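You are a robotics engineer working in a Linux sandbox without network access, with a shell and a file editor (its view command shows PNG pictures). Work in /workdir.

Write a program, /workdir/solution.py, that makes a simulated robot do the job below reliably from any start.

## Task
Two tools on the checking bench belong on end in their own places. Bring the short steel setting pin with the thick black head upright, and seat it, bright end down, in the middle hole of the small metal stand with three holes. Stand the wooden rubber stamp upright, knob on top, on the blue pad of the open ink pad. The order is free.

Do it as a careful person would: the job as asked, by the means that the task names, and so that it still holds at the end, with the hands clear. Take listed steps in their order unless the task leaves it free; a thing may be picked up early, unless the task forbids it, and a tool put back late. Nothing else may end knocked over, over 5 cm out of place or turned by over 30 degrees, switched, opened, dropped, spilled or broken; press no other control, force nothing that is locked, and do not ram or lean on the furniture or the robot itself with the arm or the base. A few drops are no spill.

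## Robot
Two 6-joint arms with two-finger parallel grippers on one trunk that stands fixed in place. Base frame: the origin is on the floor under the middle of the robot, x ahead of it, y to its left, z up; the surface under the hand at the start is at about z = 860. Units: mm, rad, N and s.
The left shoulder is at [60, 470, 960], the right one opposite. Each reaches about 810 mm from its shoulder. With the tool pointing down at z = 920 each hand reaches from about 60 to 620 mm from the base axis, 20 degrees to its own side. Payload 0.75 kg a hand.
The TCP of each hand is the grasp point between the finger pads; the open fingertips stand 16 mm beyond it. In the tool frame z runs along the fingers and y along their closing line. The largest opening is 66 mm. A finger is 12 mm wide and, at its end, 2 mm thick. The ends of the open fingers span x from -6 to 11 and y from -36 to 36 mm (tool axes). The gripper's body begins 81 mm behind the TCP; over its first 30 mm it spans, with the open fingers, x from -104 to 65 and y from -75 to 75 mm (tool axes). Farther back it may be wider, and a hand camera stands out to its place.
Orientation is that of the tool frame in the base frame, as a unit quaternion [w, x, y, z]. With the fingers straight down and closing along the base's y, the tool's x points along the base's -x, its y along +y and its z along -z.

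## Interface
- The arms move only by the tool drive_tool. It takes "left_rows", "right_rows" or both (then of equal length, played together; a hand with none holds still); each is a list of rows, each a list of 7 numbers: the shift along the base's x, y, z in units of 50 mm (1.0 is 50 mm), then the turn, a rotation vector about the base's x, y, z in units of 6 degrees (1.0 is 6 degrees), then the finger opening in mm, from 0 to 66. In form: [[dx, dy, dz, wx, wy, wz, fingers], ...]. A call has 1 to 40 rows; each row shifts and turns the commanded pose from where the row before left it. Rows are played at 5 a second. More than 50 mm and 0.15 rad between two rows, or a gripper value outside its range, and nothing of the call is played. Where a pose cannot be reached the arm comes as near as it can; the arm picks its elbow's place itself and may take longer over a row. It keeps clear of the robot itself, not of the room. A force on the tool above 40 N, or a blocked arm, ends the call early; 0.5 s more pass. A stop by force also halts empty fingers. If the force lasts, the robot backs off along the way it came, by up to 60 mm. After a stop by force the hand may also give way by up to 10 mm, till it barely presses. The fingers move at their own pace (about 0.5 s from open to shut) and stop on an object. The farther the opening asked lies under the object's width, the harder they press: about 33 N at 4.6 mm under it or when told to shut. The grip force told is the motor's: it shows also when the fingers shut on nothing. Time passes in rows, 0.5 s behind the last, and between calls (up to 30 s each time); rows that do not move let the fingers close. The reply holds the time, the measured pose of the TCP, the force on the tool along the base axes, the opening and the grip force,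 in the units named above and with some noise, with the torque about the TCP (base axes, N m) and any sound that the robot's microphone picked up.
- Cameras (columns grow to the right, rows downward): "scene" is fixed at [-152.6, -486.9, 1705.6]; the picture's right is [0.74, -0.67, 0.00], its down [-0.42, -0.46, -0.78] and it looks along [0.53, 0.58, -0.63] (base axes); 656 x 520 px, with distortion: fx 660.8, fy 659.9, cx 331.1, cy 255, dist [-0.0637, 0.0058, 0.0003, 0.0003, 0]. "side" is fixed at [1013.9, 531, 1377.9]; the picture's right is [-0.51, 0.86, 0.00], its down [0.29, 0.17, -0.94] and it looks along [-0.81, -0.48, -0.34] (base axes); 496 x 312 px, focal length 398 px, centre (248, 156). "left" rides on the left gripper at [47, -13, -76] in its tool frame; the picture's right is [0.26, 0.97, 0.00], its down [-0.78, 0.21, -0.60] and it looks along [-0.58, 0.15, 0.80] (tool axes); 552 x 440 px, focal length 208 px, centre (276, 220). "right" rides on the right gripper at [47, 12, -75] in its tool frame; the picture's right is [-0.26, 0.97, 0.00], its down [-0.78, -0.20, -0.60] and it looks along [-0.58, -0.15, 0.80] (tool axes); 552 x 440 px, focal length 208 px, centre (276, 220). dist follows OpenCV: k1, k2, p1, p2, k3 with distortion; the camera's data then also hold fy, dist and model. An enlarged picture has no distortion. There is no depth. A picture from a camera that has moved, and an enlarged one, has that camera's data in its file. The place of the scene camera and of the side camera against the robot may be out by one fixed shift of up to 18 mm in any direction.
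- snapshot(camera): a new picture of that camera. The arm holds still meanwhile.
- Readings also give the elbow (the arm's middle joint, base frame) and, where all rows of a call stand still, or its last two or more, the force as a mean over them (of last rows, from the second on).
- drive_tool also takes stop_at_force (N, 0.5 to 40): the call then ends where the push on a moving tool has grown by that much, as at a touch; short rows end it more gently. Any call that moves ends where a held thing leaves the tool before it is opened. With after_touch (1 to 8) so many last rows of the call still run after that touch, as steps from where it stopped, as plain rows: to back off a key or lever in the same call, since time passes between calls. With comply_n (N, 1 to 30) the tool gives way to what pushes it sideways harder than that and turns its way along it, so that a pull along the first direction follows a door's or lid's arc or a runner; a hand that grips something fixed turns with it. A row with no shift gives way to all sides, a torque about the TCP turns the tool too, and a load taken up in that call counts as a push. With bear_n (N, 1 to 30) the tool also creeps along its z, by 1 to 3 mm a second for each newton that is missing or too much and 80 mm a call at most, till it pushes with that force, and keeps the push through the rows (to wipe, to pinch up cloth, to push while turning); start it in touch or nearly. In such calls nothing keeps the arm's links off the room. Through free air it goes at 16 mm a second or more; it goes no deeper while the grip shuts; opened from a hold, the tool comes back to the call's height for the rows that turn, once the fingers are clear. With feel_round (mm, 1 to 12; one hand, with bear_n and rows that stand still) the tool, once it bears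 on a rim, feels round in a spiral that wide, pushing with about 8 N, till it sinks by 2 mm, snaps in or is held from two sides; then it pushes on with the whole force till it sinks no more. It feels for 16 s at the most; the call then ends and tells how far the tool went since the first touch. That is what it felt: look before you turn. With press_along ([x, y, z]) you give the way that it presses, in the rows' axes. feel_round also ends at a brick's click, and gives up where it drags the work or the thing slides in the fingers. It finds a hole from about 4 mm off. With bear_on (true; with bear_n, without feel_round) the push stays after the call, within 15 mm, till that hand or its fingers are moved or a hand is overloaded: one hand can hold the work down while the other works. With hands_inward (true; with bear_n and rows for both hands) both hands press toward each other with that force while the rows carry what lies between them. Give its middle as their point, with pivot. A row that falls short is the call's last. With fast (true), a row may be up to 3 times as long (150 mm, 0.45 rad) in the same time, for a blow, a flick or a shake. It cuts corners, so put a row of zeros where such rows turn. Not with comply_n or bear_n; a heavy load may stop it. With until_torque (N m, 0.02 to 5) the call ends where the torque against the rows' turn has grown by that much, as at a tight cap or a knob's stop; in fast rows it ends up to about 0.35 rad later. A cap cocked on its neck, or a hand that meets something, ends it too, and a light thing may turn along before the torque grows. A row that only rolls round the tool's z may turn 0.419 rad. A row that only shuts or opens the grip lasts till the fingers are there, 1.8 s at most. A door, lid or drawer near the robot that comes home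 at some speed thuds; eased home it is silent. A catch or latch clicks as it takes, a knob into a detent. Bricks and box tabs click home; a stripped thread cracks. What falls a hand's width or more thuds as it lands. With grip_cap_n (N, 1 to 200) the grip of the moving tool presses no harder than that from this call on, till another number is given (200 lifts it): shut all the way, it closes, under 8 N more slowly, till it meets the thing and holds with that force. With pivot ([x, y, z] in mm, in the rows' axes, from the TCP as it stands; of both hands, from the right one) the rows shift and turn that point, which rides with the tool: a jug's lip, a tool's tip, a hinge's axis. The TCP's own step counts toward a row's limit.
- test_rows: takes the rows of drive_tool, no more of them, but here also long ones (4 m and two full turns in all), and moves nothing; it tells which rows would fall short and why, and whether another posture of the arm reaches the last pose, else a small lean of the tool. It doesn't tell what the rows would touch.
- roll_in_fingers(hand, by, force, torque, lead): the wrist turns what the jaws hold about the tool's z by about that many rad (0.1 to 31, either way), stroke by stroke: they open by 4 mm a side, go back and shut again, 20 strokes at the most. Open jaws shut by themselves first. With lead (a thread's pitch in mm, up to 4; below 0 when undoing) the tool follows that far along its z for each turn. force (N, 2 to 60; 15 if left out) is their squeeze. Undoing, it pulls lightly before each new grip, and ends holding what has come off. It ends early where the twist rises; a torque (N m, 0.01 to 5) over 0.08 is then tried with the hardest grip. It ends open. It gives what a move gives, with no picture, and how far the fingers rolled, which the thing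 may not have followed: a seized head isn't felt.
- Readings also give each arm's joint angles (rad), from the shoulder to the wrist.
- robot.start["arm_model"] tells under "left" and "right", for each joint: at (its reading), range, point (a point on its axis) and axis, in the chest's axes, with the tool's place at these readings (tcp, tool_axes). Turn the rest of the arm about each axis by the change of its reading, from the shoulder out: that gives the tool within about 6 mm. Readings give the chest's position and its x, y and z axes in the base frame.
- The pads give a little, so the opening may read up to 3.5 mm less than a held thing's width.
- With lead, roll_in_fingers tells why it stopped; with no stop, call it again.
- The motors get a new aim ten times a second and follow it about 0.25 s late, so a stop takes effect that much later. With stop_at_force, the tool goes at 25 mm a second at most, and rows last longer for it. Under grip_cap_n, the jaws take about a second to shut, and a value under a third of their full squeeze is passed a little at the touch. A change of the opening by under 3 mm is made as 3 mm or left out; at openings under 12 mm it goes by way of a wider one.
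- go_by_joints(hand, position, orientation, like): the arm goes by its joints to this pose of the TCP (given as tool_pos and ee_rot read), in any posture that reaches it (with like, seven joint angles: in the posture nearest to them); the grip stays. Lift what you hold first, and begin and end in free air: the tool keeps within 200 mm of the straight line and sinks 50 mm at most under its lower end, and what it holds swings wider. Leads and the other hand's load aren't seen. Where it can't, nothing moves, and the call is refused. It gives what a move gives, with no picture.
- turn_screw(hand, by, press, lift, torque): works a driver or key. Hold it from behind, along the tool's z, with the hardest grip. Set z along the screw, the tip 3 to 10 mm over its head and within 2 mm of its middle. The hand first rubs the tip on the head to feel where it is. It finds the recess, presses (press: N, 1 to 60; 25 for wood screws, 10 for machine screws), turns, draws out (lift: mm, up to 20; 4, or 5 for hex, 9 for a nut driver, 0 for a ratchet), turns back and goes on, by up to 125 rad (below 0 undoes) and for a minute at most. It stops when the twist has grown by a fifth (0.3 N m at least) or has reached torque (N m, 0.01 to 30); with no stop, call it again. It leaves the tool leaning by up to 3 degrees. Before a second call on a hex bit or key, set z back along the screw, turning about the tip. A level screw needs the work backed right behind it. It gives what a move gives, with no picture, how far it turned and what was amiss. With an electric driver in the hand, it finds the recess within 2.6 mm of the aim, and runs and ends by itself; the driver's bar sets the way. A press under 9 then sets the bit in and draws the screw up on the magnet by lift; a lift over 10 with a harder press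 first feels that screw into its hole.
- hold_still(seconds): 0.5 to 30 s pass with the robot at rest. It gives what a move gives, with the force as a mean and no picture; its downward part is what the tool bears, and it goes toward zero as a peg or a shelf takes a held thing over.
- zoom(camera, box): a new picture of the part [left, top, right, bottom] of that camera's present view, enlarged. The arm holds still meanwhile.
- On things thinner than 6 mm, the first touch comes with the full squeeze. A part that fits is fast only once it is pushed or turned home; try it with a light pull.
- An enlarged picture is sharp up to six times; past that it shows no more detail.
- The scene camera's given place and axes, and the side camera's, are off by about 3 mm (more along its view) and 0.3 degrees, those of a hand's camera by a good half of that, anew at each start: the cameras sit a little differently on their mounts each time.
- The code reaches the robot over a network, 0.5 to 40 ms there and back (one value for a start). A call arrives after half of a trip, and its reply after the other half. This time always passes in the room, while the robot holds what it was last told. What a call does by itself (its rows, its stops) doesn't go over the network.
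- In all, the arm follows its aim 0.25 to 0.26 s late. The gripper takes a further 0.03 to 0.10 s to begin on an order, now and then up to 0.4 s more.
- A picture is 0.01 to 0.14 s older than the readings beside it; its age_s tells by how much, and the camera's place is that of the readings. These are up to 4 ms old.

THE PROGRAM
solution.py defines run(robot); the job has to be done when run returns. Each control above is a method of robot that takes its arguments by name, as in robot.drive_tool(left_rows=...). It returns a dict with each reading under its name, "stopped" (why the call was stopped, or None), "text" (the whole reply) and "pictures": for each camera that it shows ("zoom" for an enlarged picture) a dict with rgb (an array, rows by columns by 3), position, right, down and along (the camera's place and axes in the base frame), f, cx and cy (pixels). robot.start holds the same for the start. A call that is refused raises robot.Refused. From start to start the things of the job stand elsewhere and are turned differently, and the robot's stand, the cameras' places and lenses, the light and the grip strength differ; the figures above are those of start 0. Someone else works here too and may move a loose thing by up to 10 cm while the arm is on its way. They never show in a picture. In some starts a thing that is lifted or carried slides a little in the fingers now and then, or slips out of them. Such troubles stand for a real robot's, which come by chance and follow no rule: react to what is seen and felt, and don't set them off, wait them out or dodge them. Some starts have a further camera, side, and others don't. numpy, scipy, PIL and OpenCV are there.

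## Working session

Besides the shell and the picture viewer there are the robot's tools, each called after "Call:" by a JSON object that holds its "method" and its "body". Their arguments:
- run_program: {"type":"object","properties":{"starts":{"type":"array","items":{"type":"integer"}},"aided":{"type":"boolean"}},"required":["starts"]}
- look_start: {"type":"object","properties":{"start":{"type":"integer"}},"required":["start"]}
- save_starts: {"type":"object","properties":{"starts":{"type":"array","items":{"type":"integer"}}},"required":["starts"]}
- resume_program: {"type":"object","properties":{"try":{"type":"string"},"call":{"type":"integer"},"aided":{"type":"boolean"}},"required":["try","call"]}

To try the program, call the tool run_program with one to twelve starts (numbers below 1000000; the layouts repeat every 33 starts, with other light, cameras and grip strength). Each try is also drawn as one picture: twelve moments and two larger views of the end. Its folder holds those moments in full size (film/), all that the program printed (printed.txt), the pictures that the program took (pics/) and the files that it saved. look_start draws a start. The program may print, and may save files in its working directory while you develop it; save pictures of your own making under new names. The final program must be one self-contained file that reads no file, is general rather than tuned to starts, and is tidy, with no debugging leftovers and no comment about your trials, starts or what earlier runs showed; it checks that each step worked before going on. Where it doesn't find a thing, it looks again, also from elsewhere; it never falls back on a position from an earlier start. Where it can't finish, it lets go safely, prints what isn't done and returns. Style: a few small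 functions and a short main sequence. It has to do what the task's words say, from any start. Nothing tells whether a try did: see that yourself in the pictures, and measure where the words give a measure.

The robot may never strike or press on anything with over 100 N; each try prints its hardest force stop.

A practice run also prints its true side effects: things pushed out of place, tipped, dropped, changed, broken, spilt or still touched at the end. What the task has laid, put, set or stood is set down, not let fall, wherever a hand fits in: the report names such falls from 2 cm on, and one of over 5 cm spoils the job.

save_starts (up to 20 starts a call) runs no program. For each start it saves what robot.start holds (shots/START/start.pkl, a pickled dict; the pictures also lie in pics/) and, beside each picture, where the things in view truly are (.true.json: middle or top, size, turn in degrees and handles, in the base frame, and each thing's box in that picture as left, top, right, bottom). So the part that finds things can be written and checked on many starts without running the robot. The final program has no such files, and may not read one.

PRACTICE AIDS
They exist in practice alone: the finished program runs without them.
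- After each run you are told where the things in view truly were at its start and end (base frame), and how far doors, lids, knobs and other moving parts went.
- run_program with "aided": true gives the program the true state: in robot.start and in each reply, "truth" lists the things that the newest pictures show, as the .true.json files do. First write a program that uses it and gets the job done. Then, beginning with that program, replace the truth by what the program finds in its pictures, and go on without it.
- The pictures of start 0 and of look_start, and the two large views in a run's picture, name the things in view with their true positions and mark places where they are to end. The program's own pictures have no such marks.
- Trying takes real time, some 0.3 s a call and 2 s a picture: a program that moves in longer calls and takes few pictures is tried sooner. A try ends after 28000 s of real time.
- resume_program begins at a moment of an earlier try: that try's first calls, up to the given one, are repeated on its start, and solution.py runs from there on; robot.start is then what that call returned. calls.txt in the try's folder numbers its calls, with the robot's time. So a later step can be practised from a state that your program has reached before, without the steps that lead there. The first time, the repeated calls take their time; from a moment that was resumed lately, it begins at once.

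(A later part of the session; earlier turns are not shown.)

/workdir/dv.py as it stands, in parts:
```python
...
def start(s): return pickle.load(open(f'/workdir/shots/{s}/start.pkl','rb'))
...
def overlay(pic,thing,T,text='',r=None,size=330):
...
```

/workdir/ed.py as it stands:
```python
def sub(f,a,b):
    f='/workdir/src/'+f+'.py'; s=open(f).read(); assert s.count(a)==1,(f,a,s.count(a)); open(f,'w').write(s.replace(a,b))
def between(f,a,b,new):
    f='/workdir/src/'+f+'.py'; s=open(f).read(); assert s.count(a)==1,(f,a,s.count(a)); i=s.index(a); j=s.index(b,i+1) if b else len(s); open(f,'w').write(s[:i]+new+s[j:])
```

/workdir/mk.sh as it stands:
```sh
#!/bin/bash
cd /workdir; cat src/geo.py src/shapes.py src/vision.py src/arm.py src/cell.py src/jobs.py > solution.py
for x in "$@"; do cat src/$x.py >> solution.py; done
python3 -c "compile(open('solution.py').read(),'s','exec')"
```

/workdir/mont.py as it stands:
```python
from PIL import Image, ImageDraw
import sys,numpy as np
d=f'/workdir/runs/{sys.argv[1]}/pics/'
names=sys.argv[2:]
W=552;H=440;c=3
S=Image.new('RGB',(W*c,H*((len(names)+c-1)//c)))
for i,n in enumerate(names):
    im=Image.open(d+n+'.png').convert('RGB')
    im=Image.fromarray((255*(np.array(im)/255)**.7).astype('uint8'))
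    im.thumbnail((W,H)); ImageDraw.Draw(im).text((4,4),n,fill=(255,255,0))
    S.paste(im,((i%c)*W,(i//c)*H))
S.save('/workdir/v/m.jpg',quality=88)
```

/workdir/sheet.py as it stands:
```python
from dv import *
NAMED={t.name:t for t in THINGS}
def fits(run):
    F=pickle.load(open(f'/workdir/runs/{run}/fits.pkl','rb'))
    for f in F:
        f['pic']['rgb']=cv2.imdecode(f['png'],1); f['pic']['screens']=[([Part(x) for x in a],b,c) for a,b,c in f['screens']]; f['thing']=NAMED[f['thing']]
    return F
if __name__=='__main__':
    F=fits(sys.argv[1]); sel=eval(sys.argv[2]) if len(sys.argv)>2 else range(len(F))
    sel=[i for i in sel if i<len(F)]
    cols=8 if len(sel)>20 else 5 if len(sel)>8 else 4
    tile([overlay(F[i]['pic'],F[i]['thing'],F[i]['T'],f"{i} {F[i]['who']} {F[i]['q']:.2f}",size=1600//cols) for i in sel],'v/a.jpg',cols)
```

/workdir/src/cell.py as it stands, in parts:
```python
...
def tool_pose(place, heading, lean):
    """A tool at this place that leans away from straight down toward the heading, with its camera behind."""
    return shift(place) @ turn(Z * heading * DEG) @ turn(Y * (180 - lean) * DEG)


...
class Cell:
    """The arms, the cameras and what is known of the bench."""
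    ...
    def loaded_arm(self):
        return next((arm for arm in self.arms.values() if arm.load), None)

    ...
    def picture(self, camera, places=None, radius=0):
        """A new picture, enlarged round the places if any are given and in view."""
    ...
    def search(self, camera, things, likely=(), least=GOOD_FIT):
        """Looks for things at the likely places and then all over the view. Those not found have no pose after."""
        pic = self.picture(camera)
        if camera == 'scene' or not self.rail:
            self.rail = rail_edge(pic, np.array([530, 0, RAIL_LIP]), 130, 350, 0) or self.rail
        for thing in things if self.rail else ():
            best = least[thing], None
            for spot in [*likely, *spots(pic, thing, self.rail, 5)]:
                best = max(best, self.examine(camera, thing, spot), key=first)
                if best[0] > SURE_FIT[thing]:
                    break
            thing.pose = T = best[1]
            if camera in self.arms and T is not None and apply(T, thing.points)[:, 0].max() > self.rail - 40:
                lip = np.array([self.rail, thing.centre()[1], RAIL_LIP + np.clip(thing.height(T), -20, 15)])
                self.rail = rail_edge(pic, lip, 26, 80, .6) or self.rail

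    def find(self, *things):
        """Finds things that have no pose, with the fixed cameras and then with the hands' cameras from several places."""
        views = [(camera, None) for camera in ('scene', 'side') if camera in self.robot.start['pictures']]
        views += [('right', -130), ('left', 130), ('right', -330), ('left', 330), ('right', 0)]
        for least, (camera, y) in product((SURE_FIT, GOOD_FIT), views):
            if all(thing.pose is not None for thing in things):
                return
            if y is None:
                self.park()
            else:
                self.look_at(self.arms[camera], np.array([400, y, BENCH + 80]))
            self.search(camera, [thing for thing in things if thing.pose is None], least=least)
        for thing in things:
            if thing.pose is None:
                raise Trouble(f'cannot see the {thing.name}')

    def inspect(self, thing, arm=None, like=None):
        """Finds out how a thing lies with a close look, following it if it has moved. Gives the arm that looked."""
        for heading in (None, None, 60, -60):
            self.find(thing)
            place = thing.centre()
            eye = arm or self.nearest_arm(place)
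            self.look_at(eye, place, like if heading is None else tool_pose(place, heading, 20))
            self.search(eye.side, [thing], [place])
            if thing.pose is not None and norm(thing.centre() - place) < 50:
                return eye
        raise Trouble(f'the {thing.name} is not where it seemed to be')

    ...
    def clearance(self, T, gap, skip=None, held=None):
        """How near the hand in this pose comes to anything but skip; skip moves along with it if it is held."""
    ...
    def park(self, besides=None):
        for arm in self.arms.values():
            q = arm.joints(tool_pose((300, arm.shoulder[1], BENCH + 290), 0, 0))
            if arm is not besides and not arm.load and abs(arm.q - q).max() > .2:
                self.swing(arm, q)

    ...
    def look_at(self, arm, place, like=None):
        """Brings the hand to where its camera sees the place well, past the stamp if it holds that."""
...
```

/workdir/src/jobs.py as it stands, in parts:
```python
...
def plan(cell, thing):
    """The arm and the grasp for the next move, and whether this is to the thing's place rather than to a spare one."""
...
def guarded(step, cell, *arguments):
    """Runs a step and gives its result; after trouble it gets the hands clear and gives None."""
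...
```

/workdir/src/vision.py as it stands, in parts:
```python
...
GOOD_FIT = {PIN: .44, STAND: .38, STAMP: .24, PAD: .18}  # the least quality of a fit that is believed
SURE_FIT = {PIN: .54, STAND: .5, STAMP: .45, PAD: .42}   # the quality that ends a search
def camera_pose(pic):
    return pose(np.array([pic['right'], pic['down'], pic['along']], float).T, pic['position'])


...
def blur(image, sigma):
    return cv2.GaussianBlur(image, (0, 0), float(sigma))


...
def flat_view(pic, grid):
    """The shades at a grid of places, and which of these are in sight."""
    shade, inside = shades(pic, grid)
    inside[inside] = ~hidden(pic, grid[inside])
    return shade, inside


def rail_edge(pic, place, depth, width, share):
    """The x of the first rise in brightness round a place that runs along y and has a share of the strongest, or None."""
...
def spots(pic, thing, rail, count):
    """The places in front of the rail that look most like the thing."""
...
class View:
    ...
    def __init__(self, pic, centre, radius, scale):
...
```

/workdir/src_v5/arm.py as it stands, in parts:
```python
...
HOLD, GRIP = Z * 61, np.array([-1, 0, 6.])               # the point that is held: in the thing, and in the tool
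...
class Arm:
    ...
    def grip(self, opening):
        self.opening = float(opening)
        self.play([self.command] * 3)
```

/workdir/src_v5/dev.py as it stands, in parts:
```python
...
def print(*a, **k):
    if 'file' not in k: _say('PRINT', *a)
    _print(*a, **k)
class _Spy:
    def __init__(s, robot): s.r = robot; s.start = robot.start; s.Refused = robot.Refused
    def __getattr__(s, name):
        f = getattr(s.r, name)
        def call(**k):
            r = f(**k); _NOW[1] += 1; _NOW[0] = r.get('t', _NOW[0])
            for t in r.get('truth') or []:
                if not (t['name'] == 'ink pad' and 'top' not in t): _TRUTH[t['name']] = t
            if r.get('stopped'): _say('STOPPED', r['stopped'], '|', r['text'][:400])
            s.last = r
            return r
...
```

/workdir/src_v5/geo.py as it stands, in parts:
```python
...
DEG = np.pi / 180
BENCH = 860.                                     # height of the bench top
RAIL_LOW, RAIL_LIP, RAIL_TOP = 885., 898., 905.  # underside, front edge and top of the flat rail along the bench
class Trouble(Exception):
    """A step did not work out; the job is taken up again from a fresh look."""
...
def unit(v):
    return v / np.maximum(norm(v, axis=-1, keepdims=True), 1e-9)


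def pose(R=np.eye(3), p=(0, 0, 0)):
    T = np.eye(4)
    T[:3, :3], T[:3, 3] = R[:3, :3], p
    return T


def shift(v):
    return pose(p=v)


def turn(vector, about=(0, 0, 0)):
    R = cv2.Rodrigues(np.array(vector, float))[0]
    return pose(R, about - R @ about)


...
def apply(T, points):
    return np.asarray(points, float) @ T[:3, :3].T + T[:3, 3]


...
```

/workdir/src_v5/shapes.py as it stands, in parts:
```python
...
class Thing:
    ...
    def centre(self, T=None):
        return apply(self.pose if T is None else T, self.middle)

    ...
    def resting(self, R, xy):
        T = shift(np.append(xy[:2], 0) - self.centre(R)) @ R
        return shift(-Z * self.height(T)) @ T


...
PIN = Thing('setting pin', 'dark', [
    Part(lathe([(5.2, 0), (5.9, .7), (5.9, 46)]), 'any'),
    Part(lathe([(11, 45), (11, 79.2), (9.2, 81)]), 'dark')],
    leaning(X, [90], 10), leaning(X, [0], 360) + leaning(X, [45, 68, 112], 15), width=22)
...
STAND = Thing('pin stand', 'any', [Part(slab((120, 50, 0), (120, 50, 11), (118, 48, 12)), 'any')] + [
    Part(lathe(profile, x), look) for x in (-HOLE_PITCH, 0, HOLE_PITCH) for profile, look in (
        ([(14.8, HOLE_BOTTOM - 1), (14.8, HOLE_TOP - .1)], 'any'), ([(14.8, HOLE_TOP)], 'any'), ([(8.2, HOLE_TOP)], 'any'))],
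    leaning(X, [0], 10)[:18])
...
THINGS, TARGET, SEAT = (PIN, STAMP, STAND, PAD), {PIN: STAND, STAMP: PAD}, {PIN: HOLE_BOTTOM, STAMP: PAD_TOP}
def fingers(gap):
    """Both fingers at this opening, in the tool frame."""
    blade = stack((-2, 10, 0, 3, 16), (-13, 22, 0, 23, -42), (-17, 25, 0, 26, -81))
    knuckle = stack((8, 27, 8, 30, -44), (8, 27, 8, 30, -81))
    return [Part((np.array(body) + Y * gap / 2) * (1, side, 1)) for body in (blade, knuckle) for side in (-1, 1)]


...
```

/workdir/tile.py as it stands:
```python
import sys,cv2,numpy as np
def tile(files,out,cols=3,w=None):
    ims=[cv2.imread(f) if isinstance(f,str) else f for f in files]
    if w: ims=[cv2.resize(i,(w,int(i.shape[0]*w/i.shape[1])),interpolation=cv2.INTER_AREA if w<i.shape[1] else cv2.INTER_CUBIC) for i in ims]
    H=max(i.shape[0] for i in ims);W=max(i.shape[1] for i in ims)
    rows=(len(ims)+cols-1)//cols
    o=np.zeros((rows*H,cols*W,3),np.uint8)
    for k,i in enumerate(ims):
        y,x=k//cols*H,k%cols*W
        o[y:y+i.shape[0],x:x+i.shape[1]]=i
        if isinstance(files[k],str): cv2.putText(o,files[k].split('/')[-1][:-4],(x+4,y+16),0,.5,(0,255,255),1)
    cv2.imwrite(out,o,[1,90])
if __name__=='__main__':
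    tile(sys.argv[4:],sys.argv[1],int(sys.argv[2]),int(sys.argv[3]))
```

```bash
cd /workdir && export OMP_NUM_THREADS=1 && cat > u1.py <<'E'
import os
os.environ['PARTS']='geo shapes vision arm cell jobs'
from dv import *
def load(run,n):
    d=f'/workdir/runs/{run}/pics/{n}'
    j=json.load(open(d+'.json')); j['rgb']=cv2.imread(d+'.png')[...,::-1].copy(); j['screens']=[]
    return j
def mount(side,s=0):
    st=start(S[0]); R=Rotation.from_quat(np.roll(st[side+'_ee_rot'],-1)).as_matrix()
    return inv(pose(R,st[side+'_tool_pos']))@camera_pose(st['pictures'][side])
def hand(run,n,side,gap=66):
    p=load(run,n); p['screens']=[(fingers(gap),camera_pose(p)@inv(mount(side)),True)]; return p
if __name__=='__main__':
    run='029_start129'
    sc=load(run,'050_scene'); rail=rail_edge(sc,np.array([530,0,RAIL_LIP]),130,350,0); print('rail',rail)
    for n,side in (('041_right','right'),('102_right','right'),('681_left','left'),('074_left','left')):
        p=hand(run,n,side)
        print(n,spots(p,PIN,rail,5).round().tolist(), 'rail here',rail_edge(p,np.array([rail,-60,RAIL_LIP]),40,80,.6))
E
python3 u1.py; python3 mont.py 029_start129 103_zoom 104_zoom 105_zoom 106_zoom 107_zoom 056_side
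```

```text
rail 511.0
041_right [[480.0, 46.0, 871.0], [434.0, -274.0, 871.0], [510.0, 128.0, 871.0], [510.0, -46.0, 871.0], [436.0, -232.0, 871.0]] rail here 521.0
102_right [[472.0, 70.0, 871.0], [518.0, 136.0, 871.0], [448.0, -272.0, 871.0], [450.0, -232.0, 871.0], [452.0, -188.0, 871.0]] rail here 524.0
681_left [[472.0, 76.0, 871.0], [550.0, 138.0, 871.0], [512.0, -32.0, 871.0], [494.0, 188.0, 871.0], [548.0, 230.0, 871.0]] rail here 523.0
074_left [[544.0, 120.0, 871.0], [508.0, -20.0, 871.0], [468.0, 82.0, 871.0], [272.0, 338.0, 871.0], [422.0, -142.0, 871.0]] rail here 516.0
```

View /workdir/v/m.jpg

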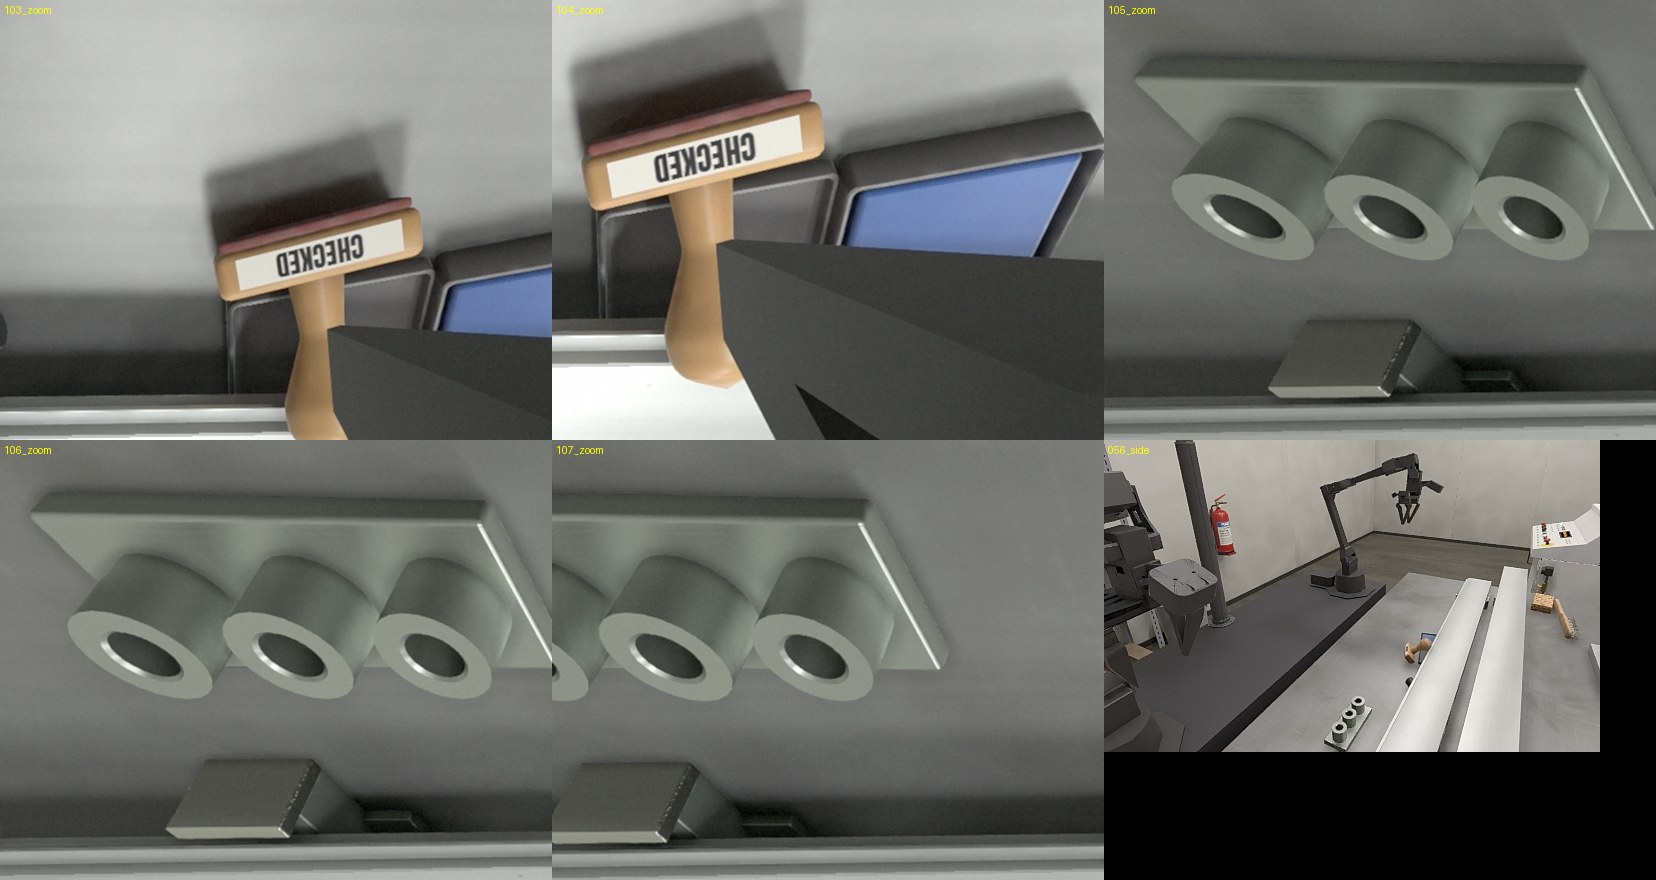

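```bash
cd /workdir && export OMP_NUM_THREADS=1 && cat > u2.py <<'E'
from u1 import *
class R: 
    start=start(S[0])
def setup(edge=514):
    c=Cell(R); c.rail=edge
    STAND.pose=STAND.resting(turn(Z*90*DEG),np.array([edge-84,-220.]))
    return c
def pinpose(head,yaw):
    # yaw 0: head toward the robot
    T=turn(Z*(yaw-90)*DEG)@turn(X*90*DEG); T=PIN.resting(T,np.array([0,0.]))
    return shift(np.append(np.array(head)-apply(T,HOLD)[:2],0))@T
if __name__=='__main__':
    c=setup()
    print(pinpose((500,-60),0)[:3,2])
    for yaw in (0,-20,-43,-70,-90,-110,-135,180,135,110,90,70,43,20):
        row=[]
        for dx in (-50,-35,-25,-15,-5,5,15):
            PIN.pose=pinpose((514+dx,-60),yaw)
            try:
                arm,g,direct=plan(c,PIN); room=c.clearance(PIN.pose@g,52,PIN)
                row.append(f'{arm.side[0]}{np.arccos(-g[2,2])/DEG:4.0f}{"D" if direct else "s"}{room:4.0f}')
            except Trouble: row.append('    --    ')
        print(f'{yaw:5d}',' | '.join(row),flush=True)
E
time python3 u2.py
```

```text
[-1. -0.  0.]
    0 r  55D   2 | r  55D   2 | r  55D   2 | r  55D   2 | r  55D   2 | r  55D  -4 | r  55D  -5
  -20 r  55D   2 | r  55D   2 | r  55D   2 | r  55D   1 | r  55D  -5 | r  55D  -9 | r  55D  -7
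  -43 r  62D  -5 | r  62D  -5 | r  62D  -5 | r  62D  -7 | r  62D  -6 | r  62D  -5 | r  62D  -5
  -70 l  55s   2 | l  55s  -4 | r 105s  -1 | r  90s  -6 | r 120s  -5 | r  90s  -6 | r  90s  -6
  -90 r 105s   1 | r  90s  -6 | r 105s   1 | r 120s  -5 | r 120s  -5 | r 120s  -5 | r 120s  -5
 -110 r 105s   1 | r 105s  -7 | r 105s  -5 | r 120s  -5 | r 120s  -5 | r 120s  -5 | r 120s  -5
 -135 r 120s  -3 | r 120s  -3 | r 120s  -3 | r 120s  -5 | r 120s  -8 | r 120s  -5 | r 120s  -5
  180 r 105s   1 | r 105s   1 | r 105s   1 | r 105s   1 | r 105s  -4 | r 120s  -3 | r 120s  -5
  135 l 120s  -3 | l 120s  -3 | l 120s  -3 | r  62D  -9 | r  90s  -6 | r  90s  -6 | r  90s  -6
  110 r  62D  -9 | r  62D  -9 | r  62D  -6 | r  62D  -8 | r  62D  -6 | r  90s  -6 | r  90s  -6
   90 r  62D  -9 | r  62D  -9 | r  62D  -9 | r  62D  -9 | r  62D  -9 | r  62D  -9 | r  62D  -6
   70 r  62D  -3 | r  62D  -4 | r  62D  -7 | r  62D  -9 | r  62D  -9 | r  62D  -9 | r  62D  -9
   43 r  62D  -5 | r  62D  -5 | r  62D  -5 | r  62D  -7 | r  62D  -6 | r  62D  -9 | r  62D  -9
   20 r  55D   2 | r  55D   2 | r  62D   2 | r  62D   0 | r  62D  -5 | r  62D  -9 | r  62D  -7
real	1m51.102s
user	1m47.913s
sys	0m3.106s
```

```bash
cd /workdir && export OMP_NUM_THREADS=1 && cat > u3.py <<'E'
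from u1 import *
def cue_of(pic,rail):
    thing=PIN
    x, y = np.meshgrid(np.arange(210, 660, 2.), np.arange(-520, 560, 2.), indexing='ij')
    grid = np.dstack([x, y, np.full_like(x, 871)])
    shade, inside = flat_view(pic, grid)
    cue = blur(cv2.morphologyEx(np.log(shade['grey']), cv2.MORPH_BLACKHAT, np.ones((1, 29))), 4)
    cue = cue * inside * (x < rail + 40)
    peaks = (cue == cv2.dilate(cue, np.ones((31, 31)))) & (cue > .1 * cue.max())
    o=np.argsort(-cue[peaks])[:12]
    print([(int(g[0]),int(g[1]),round(float(c),2)) for g,c in zip(grid[peaks][o],cue[peaks][o])])
    return np.hstack([np.clip(shade['grey']*(.5+.5*inside),0,255),np.clip(cue*500,0,255)]).astype(np.uint8)[:,:]
run='029_start129'; rail=511
ims=[cue_of(hand(run,n,s),rail) for n,s in (('041_right','right'),('102_right','right'),('074_left','left'))]+[cue_of(load(run,n),rail) for n in ('050_scene','056_side')]
cv2.imwrite('v/m.jpg',np.vstack(ims))
E
python3 u3.py
```

```text
[(480, 46, 0.78), (434, -274, 0.53), (510, 128, 0.52), (510, -46, 0.5), (436, -232, 0.49), (438, -188, 0.4), (440, -146, 0.34), (510, -280, 0.32)]
[(472, 70, 0.69), (518, 136, 0.6), (448, -272, 0.54), (450, -232, 0.52), (452, -188, 0.5), (510, -38, 0.44), (526, -262, 0.42), (518, 78, 0.39), (550, 82, 0.39), (482, 188, 0.29), (532, -352, 0.09), (538, 496, 0.08)]
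[(544, 120, 0.55), (508, -20, 0.46), (468, 82, 0.38), (272, 338, 0.3), (422, -142, 0.29), (516, 268, 0.27), (492, 188, 0.23), (550, 224, 0.15), (516, -196, 0.11), (328, 272, 0.1), (380, 222, 0.07), (544, -130, 0.06)]
[(488, 52, 0.44), (412, -236, 0.41), (410, -276, 0.4), (548, -408, 0.37), (464, 174, 0.36), (412, -196, 0.36), (484, 116, 0.33), (492, -52, 0.21), (428, 464, 0.15), (272, 464, 0.12), (492, -316, 0.11), (334, 448, 0.09)]
[(420, -186, 0.87), (420, -228, 0.86), (468, 38, 0.78), (494, -50, 0.78), (482, 108, 0.44), (484, 192, 0.41), (500, 526, 0.14), (498, 558, 0.14), (246, -398, 0.12)]
```

View /workdir/v/m.jpg

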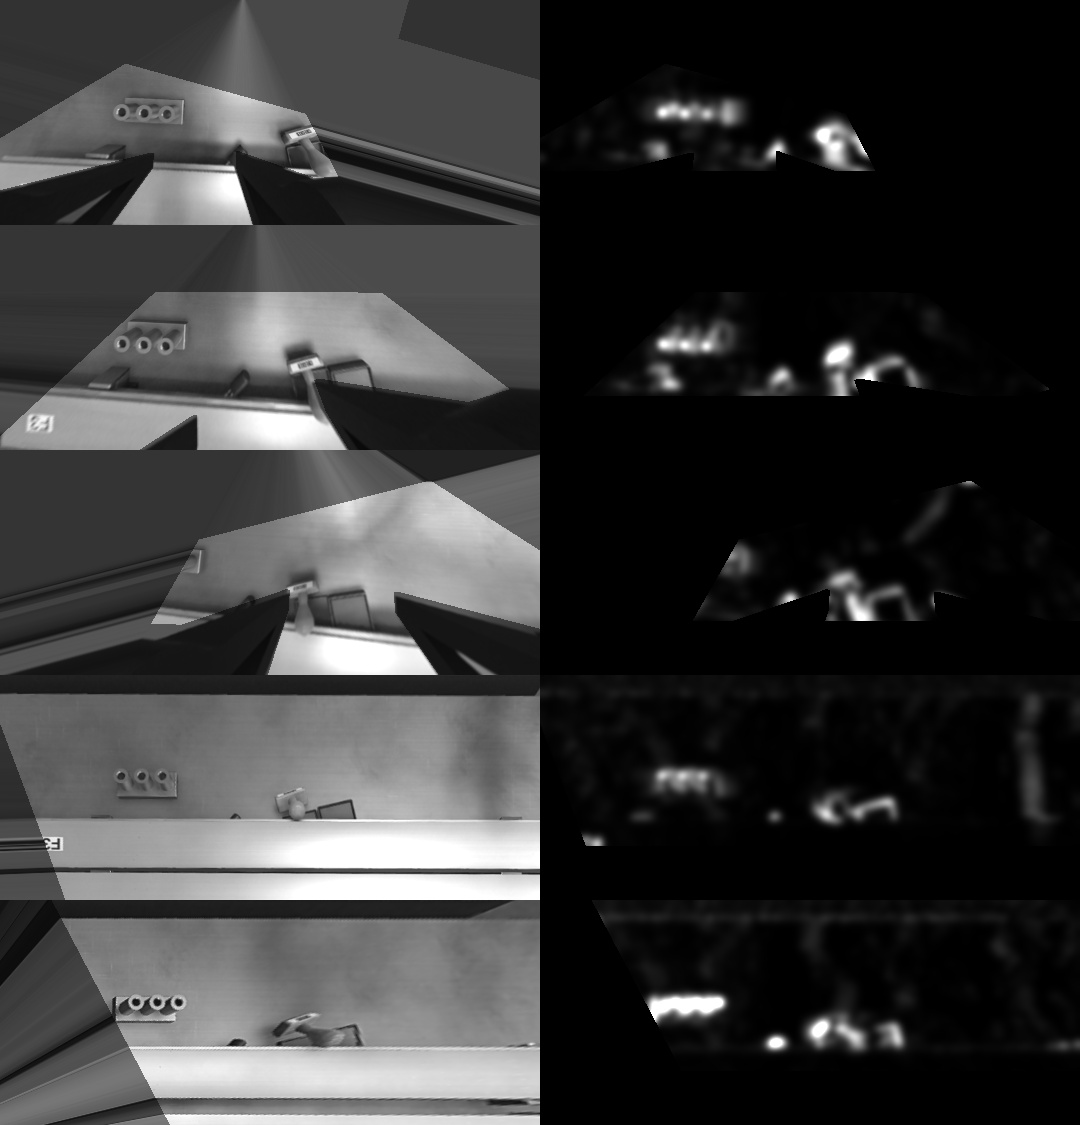

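```bash
cd /workdir && cp -r src src_a.bak && python3 - <<'E'
from ed import *
between('cell',"    def find(self, *things):","    def inspect(",'''    def find(self, *things):
        """Finds things that have no pose: with the fixed cameras, then the hands' from above, then in under the rail."""
        views = [(camera, None, 0) for camera in ('scene', 'side') if camera in self.robot.start['pictures']]
        views += [('left' if y > 0 else 'right', y, lean) for lean in (10, 40) for y in (-130, 130, -330, 330, 0)]
        for least, (camera, y, lean) in product((SURE_FIT, GOOD_FIT), views):
            missing = [thing for thing in things if thing.pose is None]
            if not missing:
                return
            if y is None:
                self.park()
            else:
                place = np.array([self.rail, y, BENCH + 20] if self.rail and lean > 10 else [400, y, BENCH + 80])
                self.look_at(self.arms[camera], place, tool_pose(place, 0, lean))
            self.search(camera, missing, least=least)
        for thing in things:
            if thing.pose is None:
                raise Trouble(f'cannot see the {thing.name}')

''')
sub('cell',"spots(pic, thing, self.rail, 5)","spots(pic, thing, self.rail, 8)")
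sub('dev',"    def __init__(s, robot): s.r = robot; s.start = robot.start; s.Refused = robot.Refused\n",
'''    def __init__(s, robot):
        s.r = robot; s.start = robot.start; s.Refused = robot.Refused
        if not all(c in robot.start.get('pictures', {}) for c in ('scene', 'left', 'right')):
            pics = {}
            for c in ('side', 'scene', 'left', 'right'):
                try: r = robot.snapshot(camera=c); pics[c] = r['pictures'][c]
                except robot.Refused: pass
            s.start = {**r, 'pictures': pics}
''')
E
cat > src/limit.py <<'E'

def do_job(cell, thing, _d=do_job):
    failures = 0
    for _ in range(4):
        if guarded(attempt, cell, thing, failures > 1):
            return True
        failures = failures + 1 if cell.loaded_arm() else 0
def _run(robot):
    cell = Cell(robot)
    for arm in cell.arms.values():
        arm.grip(66); guarded(recover, cell, arm)
    cell.park()
    guarded(Cell.search, cell, 'scene', THINGS)
    print('result', do_job(cell, PIN))
    guarded(Cell.park, cell)
    cell.picture('scene')
E
./mk.sh dev limit; cat lg.sh
```

```text
#!/bin/bash
# compact log
sed -E 's/ +/ /g; s/\[ /[/g; s/ \]/]/g; s/\.0([],])/\1/g; s/np\.(True|False)_/\1/; s/array//; s/ gap [0-9.]+ dev/ dev/; s/ rail / r/; s/(left|right) to //; s/ moved [^d]*deg//' runs/$1/log.txt | cut -c1-${2:-170}
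```

Call:
{"method": "resume_program", "body": {"try": "029_start129", "call": 29, "aided": true}}

```text
start 129: the program ran to its end; ended at 36 s after 4 calls; force stops 0; side effects: none; picture: runs/030_start129/film.png
truly, at the start (base frame, mm): setting pin middle [484.0, -69.0, 871.0], turned -89.0 degrees; middle pin stand hole top [430.0, -220.0, 872.0], turned -90.0 degrees; rubber stamp middle [485.0, 77.0, 895.0], turned -72.0 degrees; ink pad top [522.0, 168.0, 874.0], turned -167.0 degrees; pin stand middle [430.0, -220.0, 879.0], turned -90.0 degrees; left bench drawer middle [398.0, 397.0, 741.0], slid to 0.0 (shut 0.0, open 360.0)
truly, at the end (base frame, mm): setting pin middle [523.0, -66.0, 871.0], turned -132.0 degrees; middle pin stand hole top [430.0, -220.0, 872.0], turned -90.0 degrees; rubber stamp middle [485.0, 77.0, 895.0], turned -72.0 degrees; ink pad top [522.0, 168.0, 874.0], turned -167.0 degrees; pin stand middle [430.0, -220.0, 879.0], turned -90.0 degrees; spare flat rail middle [562.0, 100.0, 895.0], turned -90.0 degrees; ink pad middle [530.0, 133.0, 868.0], turned -167.0 degrees; spare box rail middle [685.0, 100.0, 924.0], turned -90.0 degrees; left bench drawer middle [398.0, 397.0, 741.0], slid to 0.0 (shut 0.0, open 360.0)
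truly, parts that move: left bench drawer slides from 0 (shut) to 360 (open) mm: 0 at the start, 0 to 0 on the way, 0 at the end; middle bench drawer slides from 0 (shut) to 360 (open) mm: 0 at the start, 0 to 0 on the way, 0 at the end
ile "solution.py", line 1097, in run
    _run(_Spy(robot))
    ~~~~^^^^^^^^^^^^^
  File "solution.py", line 1110, in _run
    cell = Cell(robot)
  File "solution.py", line 518, in __init__
    self.arms = {side: Arm(robot, side) for side in SHOULDERS}
                       ~~~^^^^^^^^^^^^^
  File "solution.py", line 408, in __init__
    self.read(robot.start)
    ~~~~~~~~~^^^^^^^^^^^^^
  File "solution.py", line 439, in read
    R = Rotation.from_quat(np.roll(reply[self.side + '_ee_rot'], -1)).as_matrix()
                                   ~~~~~^^^^^^^^^^^^^^^^^^^^^^^
KeyError: 'left_ee_rot'
```

```bash
cd /workdir && python3 - <<'E'
from ed import *
sub('dev',"s.start = {**r, 'pictures': pics}","s.start = {**robot.start, 'pictures': pics}")
E
./mk.sh dev limit
```

```text
(no output)
```

Call:
{"method": "resume_program", "body": {"try": "029_start129", "call": 29, "aided": true}}

```text
start 129: the program ran to its end; ended at 2512 s after 2033 calls; force stops 0; side effects: none; picture: runs/031_start129/film.png
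truly, at the start (base frame, mm): setting pin middle [484.0, -69.0, 871.0], turned -89.0 degrees; middle pin stand hole top [430.0, -220.0, 872.0], turned -90.0 degrees; rubber stamp middle [485.0, 77.0, 895.0], turned -72.0 degrees; ink pad top [522.0, 168.0, 874.0], turned -167.0 degrees; pin stand middle [430.0, -220.0, 879.0], turned -90.0 degrees; left bench drawer middle [398.0, 397.0, 741.0], slid to 0.0 (shut 0.0, open 360.0)
truly, at the end (base frame, mm): setting pin middle [526.0, -62.0, 871.0], turned -132.0 degrees; middle pin stand hole top [430.0, -220.0, 872.0], turned -90.0 degrees; rubber stamp middle [485.0, 77.0, 895.0], turned -72.0 degrees; ink pad top [522.0, 168.0, 874.0], turned -167.0 degrees; left battery catch middle [650.0, -559.0, 1077.0], turned to 0.0 degrees (shut 0.0, open 50.0); battery pack middle [650.0, -590.0, 1096.0], turned -90.0 degrees; right battery catch middle [650.0, -622.0, 1077.0], turned to 0.0 degrees (shut 0.0, open 50.0); pin stand middle [430.0, -220.0, 879.0], turned -90.0 degrees; scanner switch middle [614.0, -582.0, 905.0], slid to 0.0 (shut 0.0, open 16.0); scanner tool head middle [649.0, -592.0, 965.0], turned -90.0 degrees
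truly, parts that move: left bench drawer slides from 0 (shut) to 360 (open) mm: 0 at the start, 0 to 0 on the way, 0 at the end; left battery catch turns from 0 (shut) to 50 (open) degrees: 0 at the start, 0 to 0 on the way, 0 at the end; scanner switch slides from 0 (shut) to 16 (open) mm: 0 at the start, 0 to 0 on the way, 0 at the end; right battery catch turns from 0 (shut) to 50 (open) degrees: 0 at the start, 0 to 0 on the way, 0 at the end
the setting pin is no longer where it was
the setting pin is no longer where it was
the setting pin is not where it seemed to be
the setting pin is not where it seemed to be
result None
```

```bash
cd /workdir && ./lg.sh 031_start129 150 | awk '/fit#/{ if (match($0,/q=0\.[0-9]+/)) { q=substr($0,RSTART+2,RLENGTH-2)+0; if (q<0.40) next } } {print}' | sed -E 's/ true.*//; s/ err .*//' | head -90
```

```text
[1 37.1] grip left 66 -> 65.9
[2 38.6] grip right 66 -> 65.9
[3 39.8] grip right 66 -> 65.9
[4 42.7] move [405.6 -94. 1008.5]
[5 48.7] swing [300. -470. 1150.] z [0. 0. -100.] q [0. -0.3 1.6 0. 1.9 0.]
[6 48.7] RAIL 511.0
[15 48.7] fit#8 examine stamp q=0.54 c=[482.4 69.3 890.5] tilt 47
[16 48.7] fit#9 examine stand q=0.61 c=[421.9 -230.9 870.8] tilt 1
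[18 48.7] fit#11 examine k pad q=0.43 c=[520.4 159.3 864.7] tilt 1
[19 48.7] RAIL 511.0
[31 48.7] fit#22 examine g pin q=0.42 c=[505.8 -77.2 888.9] tilt 43
[35 76] swing [385.5 -130. 1079.6] z [17. -0. -98.] q [0.9 0.3 1.1 -0.1 1.6 0.8]
[45 87.9] swing [300. -470. 1150.] z [0. 0. -100.] q [0. -0.3 1.6 0. 1.9 0.]
[46 92.5] swing [385.5 130. 1079.6] z [17. 0. -98.] q [-0.9 0.3 1.1 0.1 1.6 -0.8]
[52 92.5] fit#38 examine g pin q=0.40 c=[420.2 -119.3 896.] tilt 46
[56 103.8] swing [300. 470. 1150.] z [0. 0. -100.] q [0. -0.3 1.6 0. 1.9 0.]
[57 106.2] swing [385.5 -330. 1079.6] z [17. 0. -98.] q [0.4 -0.1 1.7 -0.1 1.5 0.5]
[60 106.2] fit#43 examine g pin q=0.47 c=[439.8 -190.6 899.9] tilt 46
[62 106.2] fit#45 examine g pin q=0.48 c=[532.8 -302.3 897.1] tilt 116
[63 112.8] swing [300. -470. 1150.] z [0. 0. -100.] q [0. -0.3 1.6 0. 1.9 0.]
[64 115.5] swing [385.5 330. 1079.6] z [17. -0. -98.] q [-0.4 -0.1 1.7 0.1 1.5 -0.5]
[67 115.5] fit#47 examine g pin q=0.46 c=[462.7 52.5 893.7] tilt 42
[70 115.5] fit#50 examine g pin q=0.40 c=[518.6 330.9 898.9] tilt 113
[71 122.5] swing [300. 470. 1150.] z [0. 0. -100.] q [0. -0.3 1.6 0. 1.9 0.]
[72 128.5] swing [340.8 -15.9 1066.2] z [48. 13. -87.] q [1.2 0.4 1.1 -0.4 1.3 0.9]
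[80 128.5] fit#57 examine g pin q=0.42 c=[508.4 -258.1 899.3] tilt 116
[82 138.7] swing [428.7 -130. 993.7] z [64. 0. -77.] q [1. 0.2 1.6 -0.7 0.9 1.3]
[86 138.7] fit#61 examine g pin q=0.43 c=[516.1 -45.3 905.7] tilt 110
[89 138.7] fit#64 examine g pin q=0.40 c=[526.4 -247.4 896.9] tilt 106
[90 149.7] swing [300. -470. 1150.] z [0. 0. -100.] q [0. -0.3 1.6 0. 1.9 0.]
[91 155] swing [428.7 130. 993.7] z [64. -0. -77.] q [-1. 0.2 1.6 0.7 0.9 -1.3]
[98 165.2] swing [300. 470. 1150.] z [0. 0. -100.] q [0. -0.3 1.6 0. 1.9 0.]
[99 168.4] swing [428.7 -330. 993.7] z [64. 0. -77.] q [0.5 -0.2 2.2 -0.6 0.6 0.9]
[104 174.5] swing [300. -470. 1150.] z [0. 0. -100.] q [0. -0.3 1.6 0. 1.9 0.]
[105 178.1] swing [428.7 330. 993.7] z [64. -0. -77.] q [-0.5 -0.2 2.2 0.6 0.6 -0.9]
[107 178.1] fit#73 examine g pin q=0.42 c=[472.4 205.2 907.4] tilt 89
[109 178.1] fit#75 examine g pin q=0.40 c=[476.2 145.8 888.2] tilt 114
[111 185.5] swing [300. 470. 1150.] z [0. 0. -100.] q [0. -0.3 1.6 0. 1.9 0.]
[112 192.2] swing [428.7 -0. 993.7] z [64. -0. -77.] q [1.1 0.6 1. -0.7 1.2 1.2]
[120 202.5] swing [300. -470. 1150.] z [0. 0. -100.] q [0. -0.3 1.6 0. 1.9 0.]
[121 202.5] RAIL 511.0
[133 202.5] fit#93 examine g pin q=0.42 c=[505.8 -77.1 889.] tilt 43
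[136 216.1] swing [385.5 -130. 1079.6] z [17. -0. -98.] q [0.9 0.3 1.1 -0.1 1.6 0.8]
[146 226.3] swing [300. -470. 1150.] z [0. 0. -100.] q [0. -0.3 1.6 0. 1.9 0.]
[147 230.9] swing [385.5 130. 1079.6] z [17. 0. -98.] q [-0.9 0.3 1.1 0.1 1.6 -0.8]
[157 241.1] swing [300. 470. 1150.] z [0. 0. -100.] q [0. -0.3 1.6 0. 1.9 0.]
[158 243.5] swing [385.5 -330. 1079.6] z [17. 0. -98.] q [0.4 -0.1 1.7 -0.1 1.5 0.5]
[161 243.5] fit#113 examine g pin q=0.46 c=[440.2 -190.8 898.9] tilt 46
[163 243.5] fit#115 examine g pin q=0.48 c=[532. -305.7 897.6] tilt 116
[164 248.7] swing [425.7 -190.8 1038.5] z [17. 0. -98.] q [0.7 0.3 1.3 -0.1 1.4 0.7]
[168 248.7] fit#118 examine g pin q=0.40 c=[519. -47.2 900.2] tilt 112
[170 248.7] fit#120 examine g pin q=0.44 c=[417.9 -198. 877.4] tilt 112
[174 258.4] swing [300. -470. 1150.] z [0. 0. -100.] q [0. -0.3 1.6 0. 1.9 0.]
[175 258.4] RAIL 511.0
[187 258.4] fit#134 examine g pin q=0.41 c=[505.8 -77.2 889.2] tilt 43
[190 270.8] swing [385.5 -130. 1079.6] z [17. -0. -98.] q [0.9 0.3 1.1 -0.1 1.6 0.8]
[200 280.1] swing [300. -470. 1150.] z [0. 0. -100.] q [0. -0.3 1.6 0. 1.9 0.]
[201 284.7] swing [385.5 130. 1079.6] z [17. 0. -98.] q [-0.9 0.3 1.1 0.1 1.6 -0.8]
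[211 294.6] swing [300. 470. 1150.] z [0. 0. -100.] q [0. -0.3 1.6 0. 1.9 0.]
[212 296.9] swing [385.5 -330. 1079.6] z [17. 0. -98.] q [0.4 -0.1 1.7 -0.1 1.5 0.5]
[215 296.9] fit#154 examine g pin q=0.45 c=[440.2 -190.2 899.] tilt 46
[217 296.9] fit#156 examine g pin q=0.47 c=[533.2 -303.3 896.5] tilt 116
[218 302.4] swing [300. -470. 1150.] z [0. 0. -100.] q [0. -0.3 1.6 0. 1.9 0.]
[219 304.9] swing [385.5 330. 1079.6] z [17. -0. -98.] q [-0.4 -0.1 1.7 0.1 1.5 -0.5]
[222 304.9] fit#158 examine g pin q=0.42 c=[463.6 52.5 894.1] tilt 41
[226 310.6] swing [300. 470. 1150.] z [0. 0. -100.] q [0. -0.3 1.6 0. 1.9 0.]
[227 316.6] swing [340.8 -15.9 1066.2] z [48. 13. -87.] q [1.2 0.4 1.1 -0.4 1.3 0.9]
[237 324.4] swing [428.7 -130. 993.7] z [64. 0. -77.] q [1. 0.2 1.6 -0.7 0.9 1.3]
[239 324.4] fit#170 examine g pin q=0.43 c=[517.6 -44.6 904.7] tilt 110
[244 324.4] fit#175 examine g pin q=0.41 c=[528.7 -253.4 895.3] tilt 111
[245 334.1] swing [300. -470. 1150.] z [0. 0. -100.] q [0. -0.3 1.6 0. 1.9 0.]
[246 339.4] swing [428.7 130. 993.7] z [64. -0. -77.] q [-1. 0.2 1.6 0.7 0.9 -1.3]
[253 348.4] swing [300. 470. 1150.] z [0. 0. -100.] q [0. -0.3 1.6 0. 1.9 0.]
[254 351.6] swing [428.7 -330. 993.7] z [64. 0. -77.] q [0.5 -0.2 2.2 -0.6 0.6 0.9]
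[259 356.6] swing [300. -470. 1150.] z [0. 0. -100.] q [0. -0.3 1.6 0. 1.9 0.]
[260 360] swing [428.7 330. 993.7] z [64. -0. -77.] q [-0.5 -0.2 2.2 0.6 0.6 -0.9]
[263 360] fit#185 examine g pin q=0.46 c=[471.2 206.9 915.6] tilt 92
[267 367] swing [300. 470. 1150.] z [0. 0. -100.] q [0. -0.3 1.6 0. 1.9 0.]
[268 373.6] swing [428.7 -0. 993.7] z [64. -0. -77.] q [1.1 0.6 1. -0.7 1.2 1.2]
[275 383.4] swing [300. -470. 1150.] z [0. 0. -100.] q [0. -0.3 1.6 0. 1.9 0.]
[276 383.4] RAIL 511.0
[288 383.4] fit#204 examine g pin q=0.41 c=[505.8 -77.2 889.1] tilt 43
[292 396.3] swing [385.5 -130. 1079.6] z [17. -0. -98.] q [0.9 0.3 1.1 -0.1 1.6 0.8]
[302 405.3] swing [300. -470. 1150.] z [0. 0. -100.] q [0. -0.3 1.6 0. 1.9 0.]
[303 409.9] swing [385.5 130. 1079.6] z [17. 0. -98.] q [-0.9 0.3 1.1 0.1 1.6 -0.8]
[308 409.9] fit#219 examine g pin q=0.40 c=[420.4 -121.7 894.6] tilt 46
[313 419.3] swing [300. 470. 1150.] z [0. 0. -100.] q [0. -0.3 1.6 0. 1.9 0.]
[314 421.7] swing [385.5 -330. 1079.6] z [17. 0. -98.] q [0.4 -0.1 1.7 -0.1 1.5 0.5]
[317 421.7] fit#225 examine g pin q=0.45 c=[440.5 -189.3 897.2] tilt 47
[318 421.7] fit#226 examine g pin q=0.41 c=[517.1 -285.5 882.7] tilt 91
```

```bash
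cd /workdir && export OMP_NUM_THREADS=1 && cat > u4.py <<'E'
from sheet import *
F=fits(sys.argv[1]); P=np.array(eval(sys.argv[2])); out=[]
for i,f in enumerate(F[:int(sys.argv[3])]):
    if f['thing'] is PIN:
        g=np.mean([PIN.centre(T) for T in f['guesses']],0); e=np.array(f['pic']['position'])
        if norm(np.cross(unit(g-e),P-g))<45: out.append(overlay(f['pic'],PIN,f['T'],f"{i} {f['who']} {f['q']:.2f} {e.round().astype(int)}",r=70,size=400)); print(i,round(f['q'],2),PIN.centre(f['T']),f['T'][:3,2])
tile(out[:12],'v/m.jpg',4)
E
python3 u4.py 031_start129 "(515,-50,871)" 93
```

```text
7 0.12 [504.55 -53.53 882.83] [-0.23  0.89 -0.39]
19 0.12 [504.37 -53.74 882.47] [-0.22  0.89 -0.4 ]
22 0.42 [505.83 -77.19 888.94] [ 0.19 -0.66  0.73]
28 0.23 [508.43 -73.4  873.35] [ 0.1   0.99 -0.03]
35 0.38 [513.05 -24.01 891.84] [-0.67  0.6   0.43]
42 0.31 [531.02 -85.06 886.69] [-0.39  0.85 -0.35]
56 0.32 [515.44 -29.57 894.15] [-0.42  0.82  0.39]
61 0.43 [516.15 -45.26 905.73] [ 0.49 -0.8  -0.35]
65 0.36 [484.72 -32.58 892.14] [-0.69  0.66  0.3 ]
80 0.39 [497.54 -22.29 903.  ] [ 0.51  0.8  -0.31]
90 0.11 [504.45 -53.58 882.6 ] [-0.23  0.89 -0.39]
```

View /workdir/v/m.jpg

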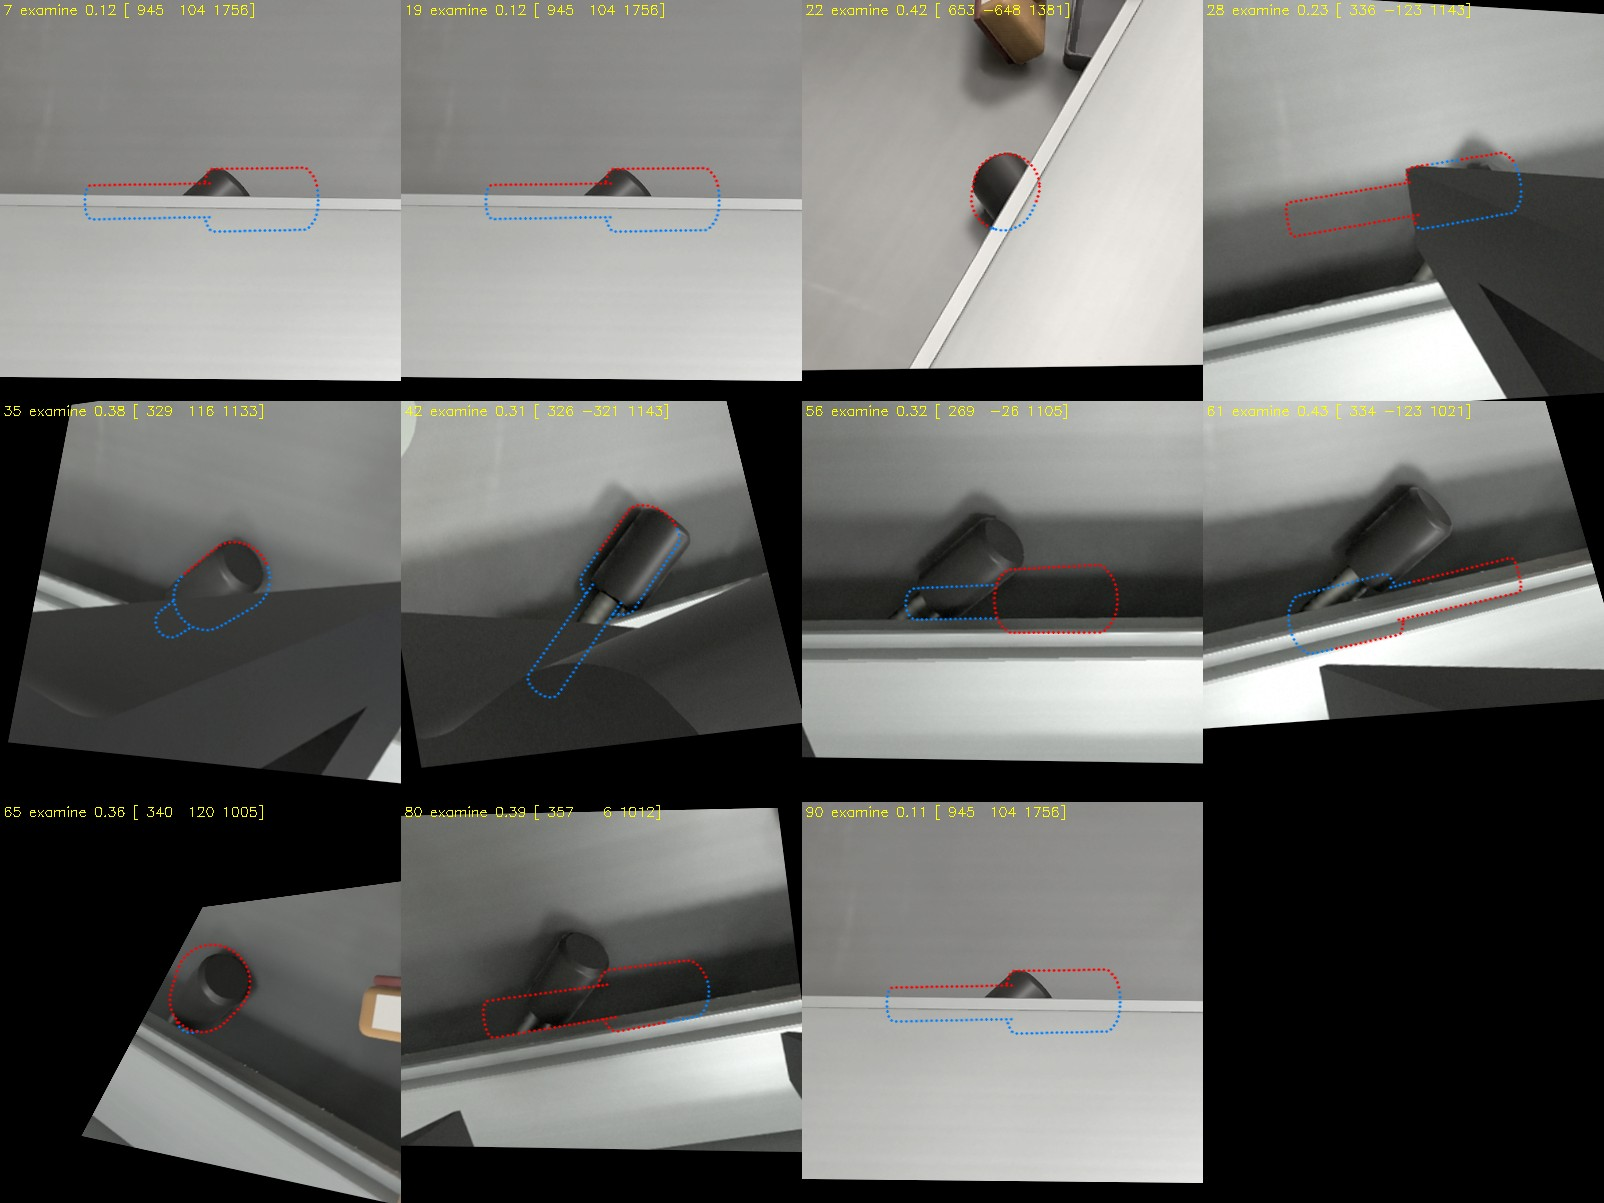

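```bash
cd /workdir && cp src/cell.py cell_railviews.py.bak && cat > solution.py <<'E'
import numpy as np
from scipy.spatial.transform import Rotation
def run(robot):
    s = robot.start
    R = Rotation.from_quat(np.roll(s['right_ee_rot'], -1)).as_matrix()
    y = R[:, 1]
    g = np.array([0, 0, -1.]) + y[2] * y
    print('tcp', s['right_tool_pos'], 'z', R[:, 2].round(2), 'y', y.round(2), 'slope', np.degrees(np.arcsin(y[2])).round(), 'downhill heading', np.degrees(np.arctan2(g[1], g[0])).round())
    robot.hold_still(seconds=3)
E
```

```text
(no output)
```

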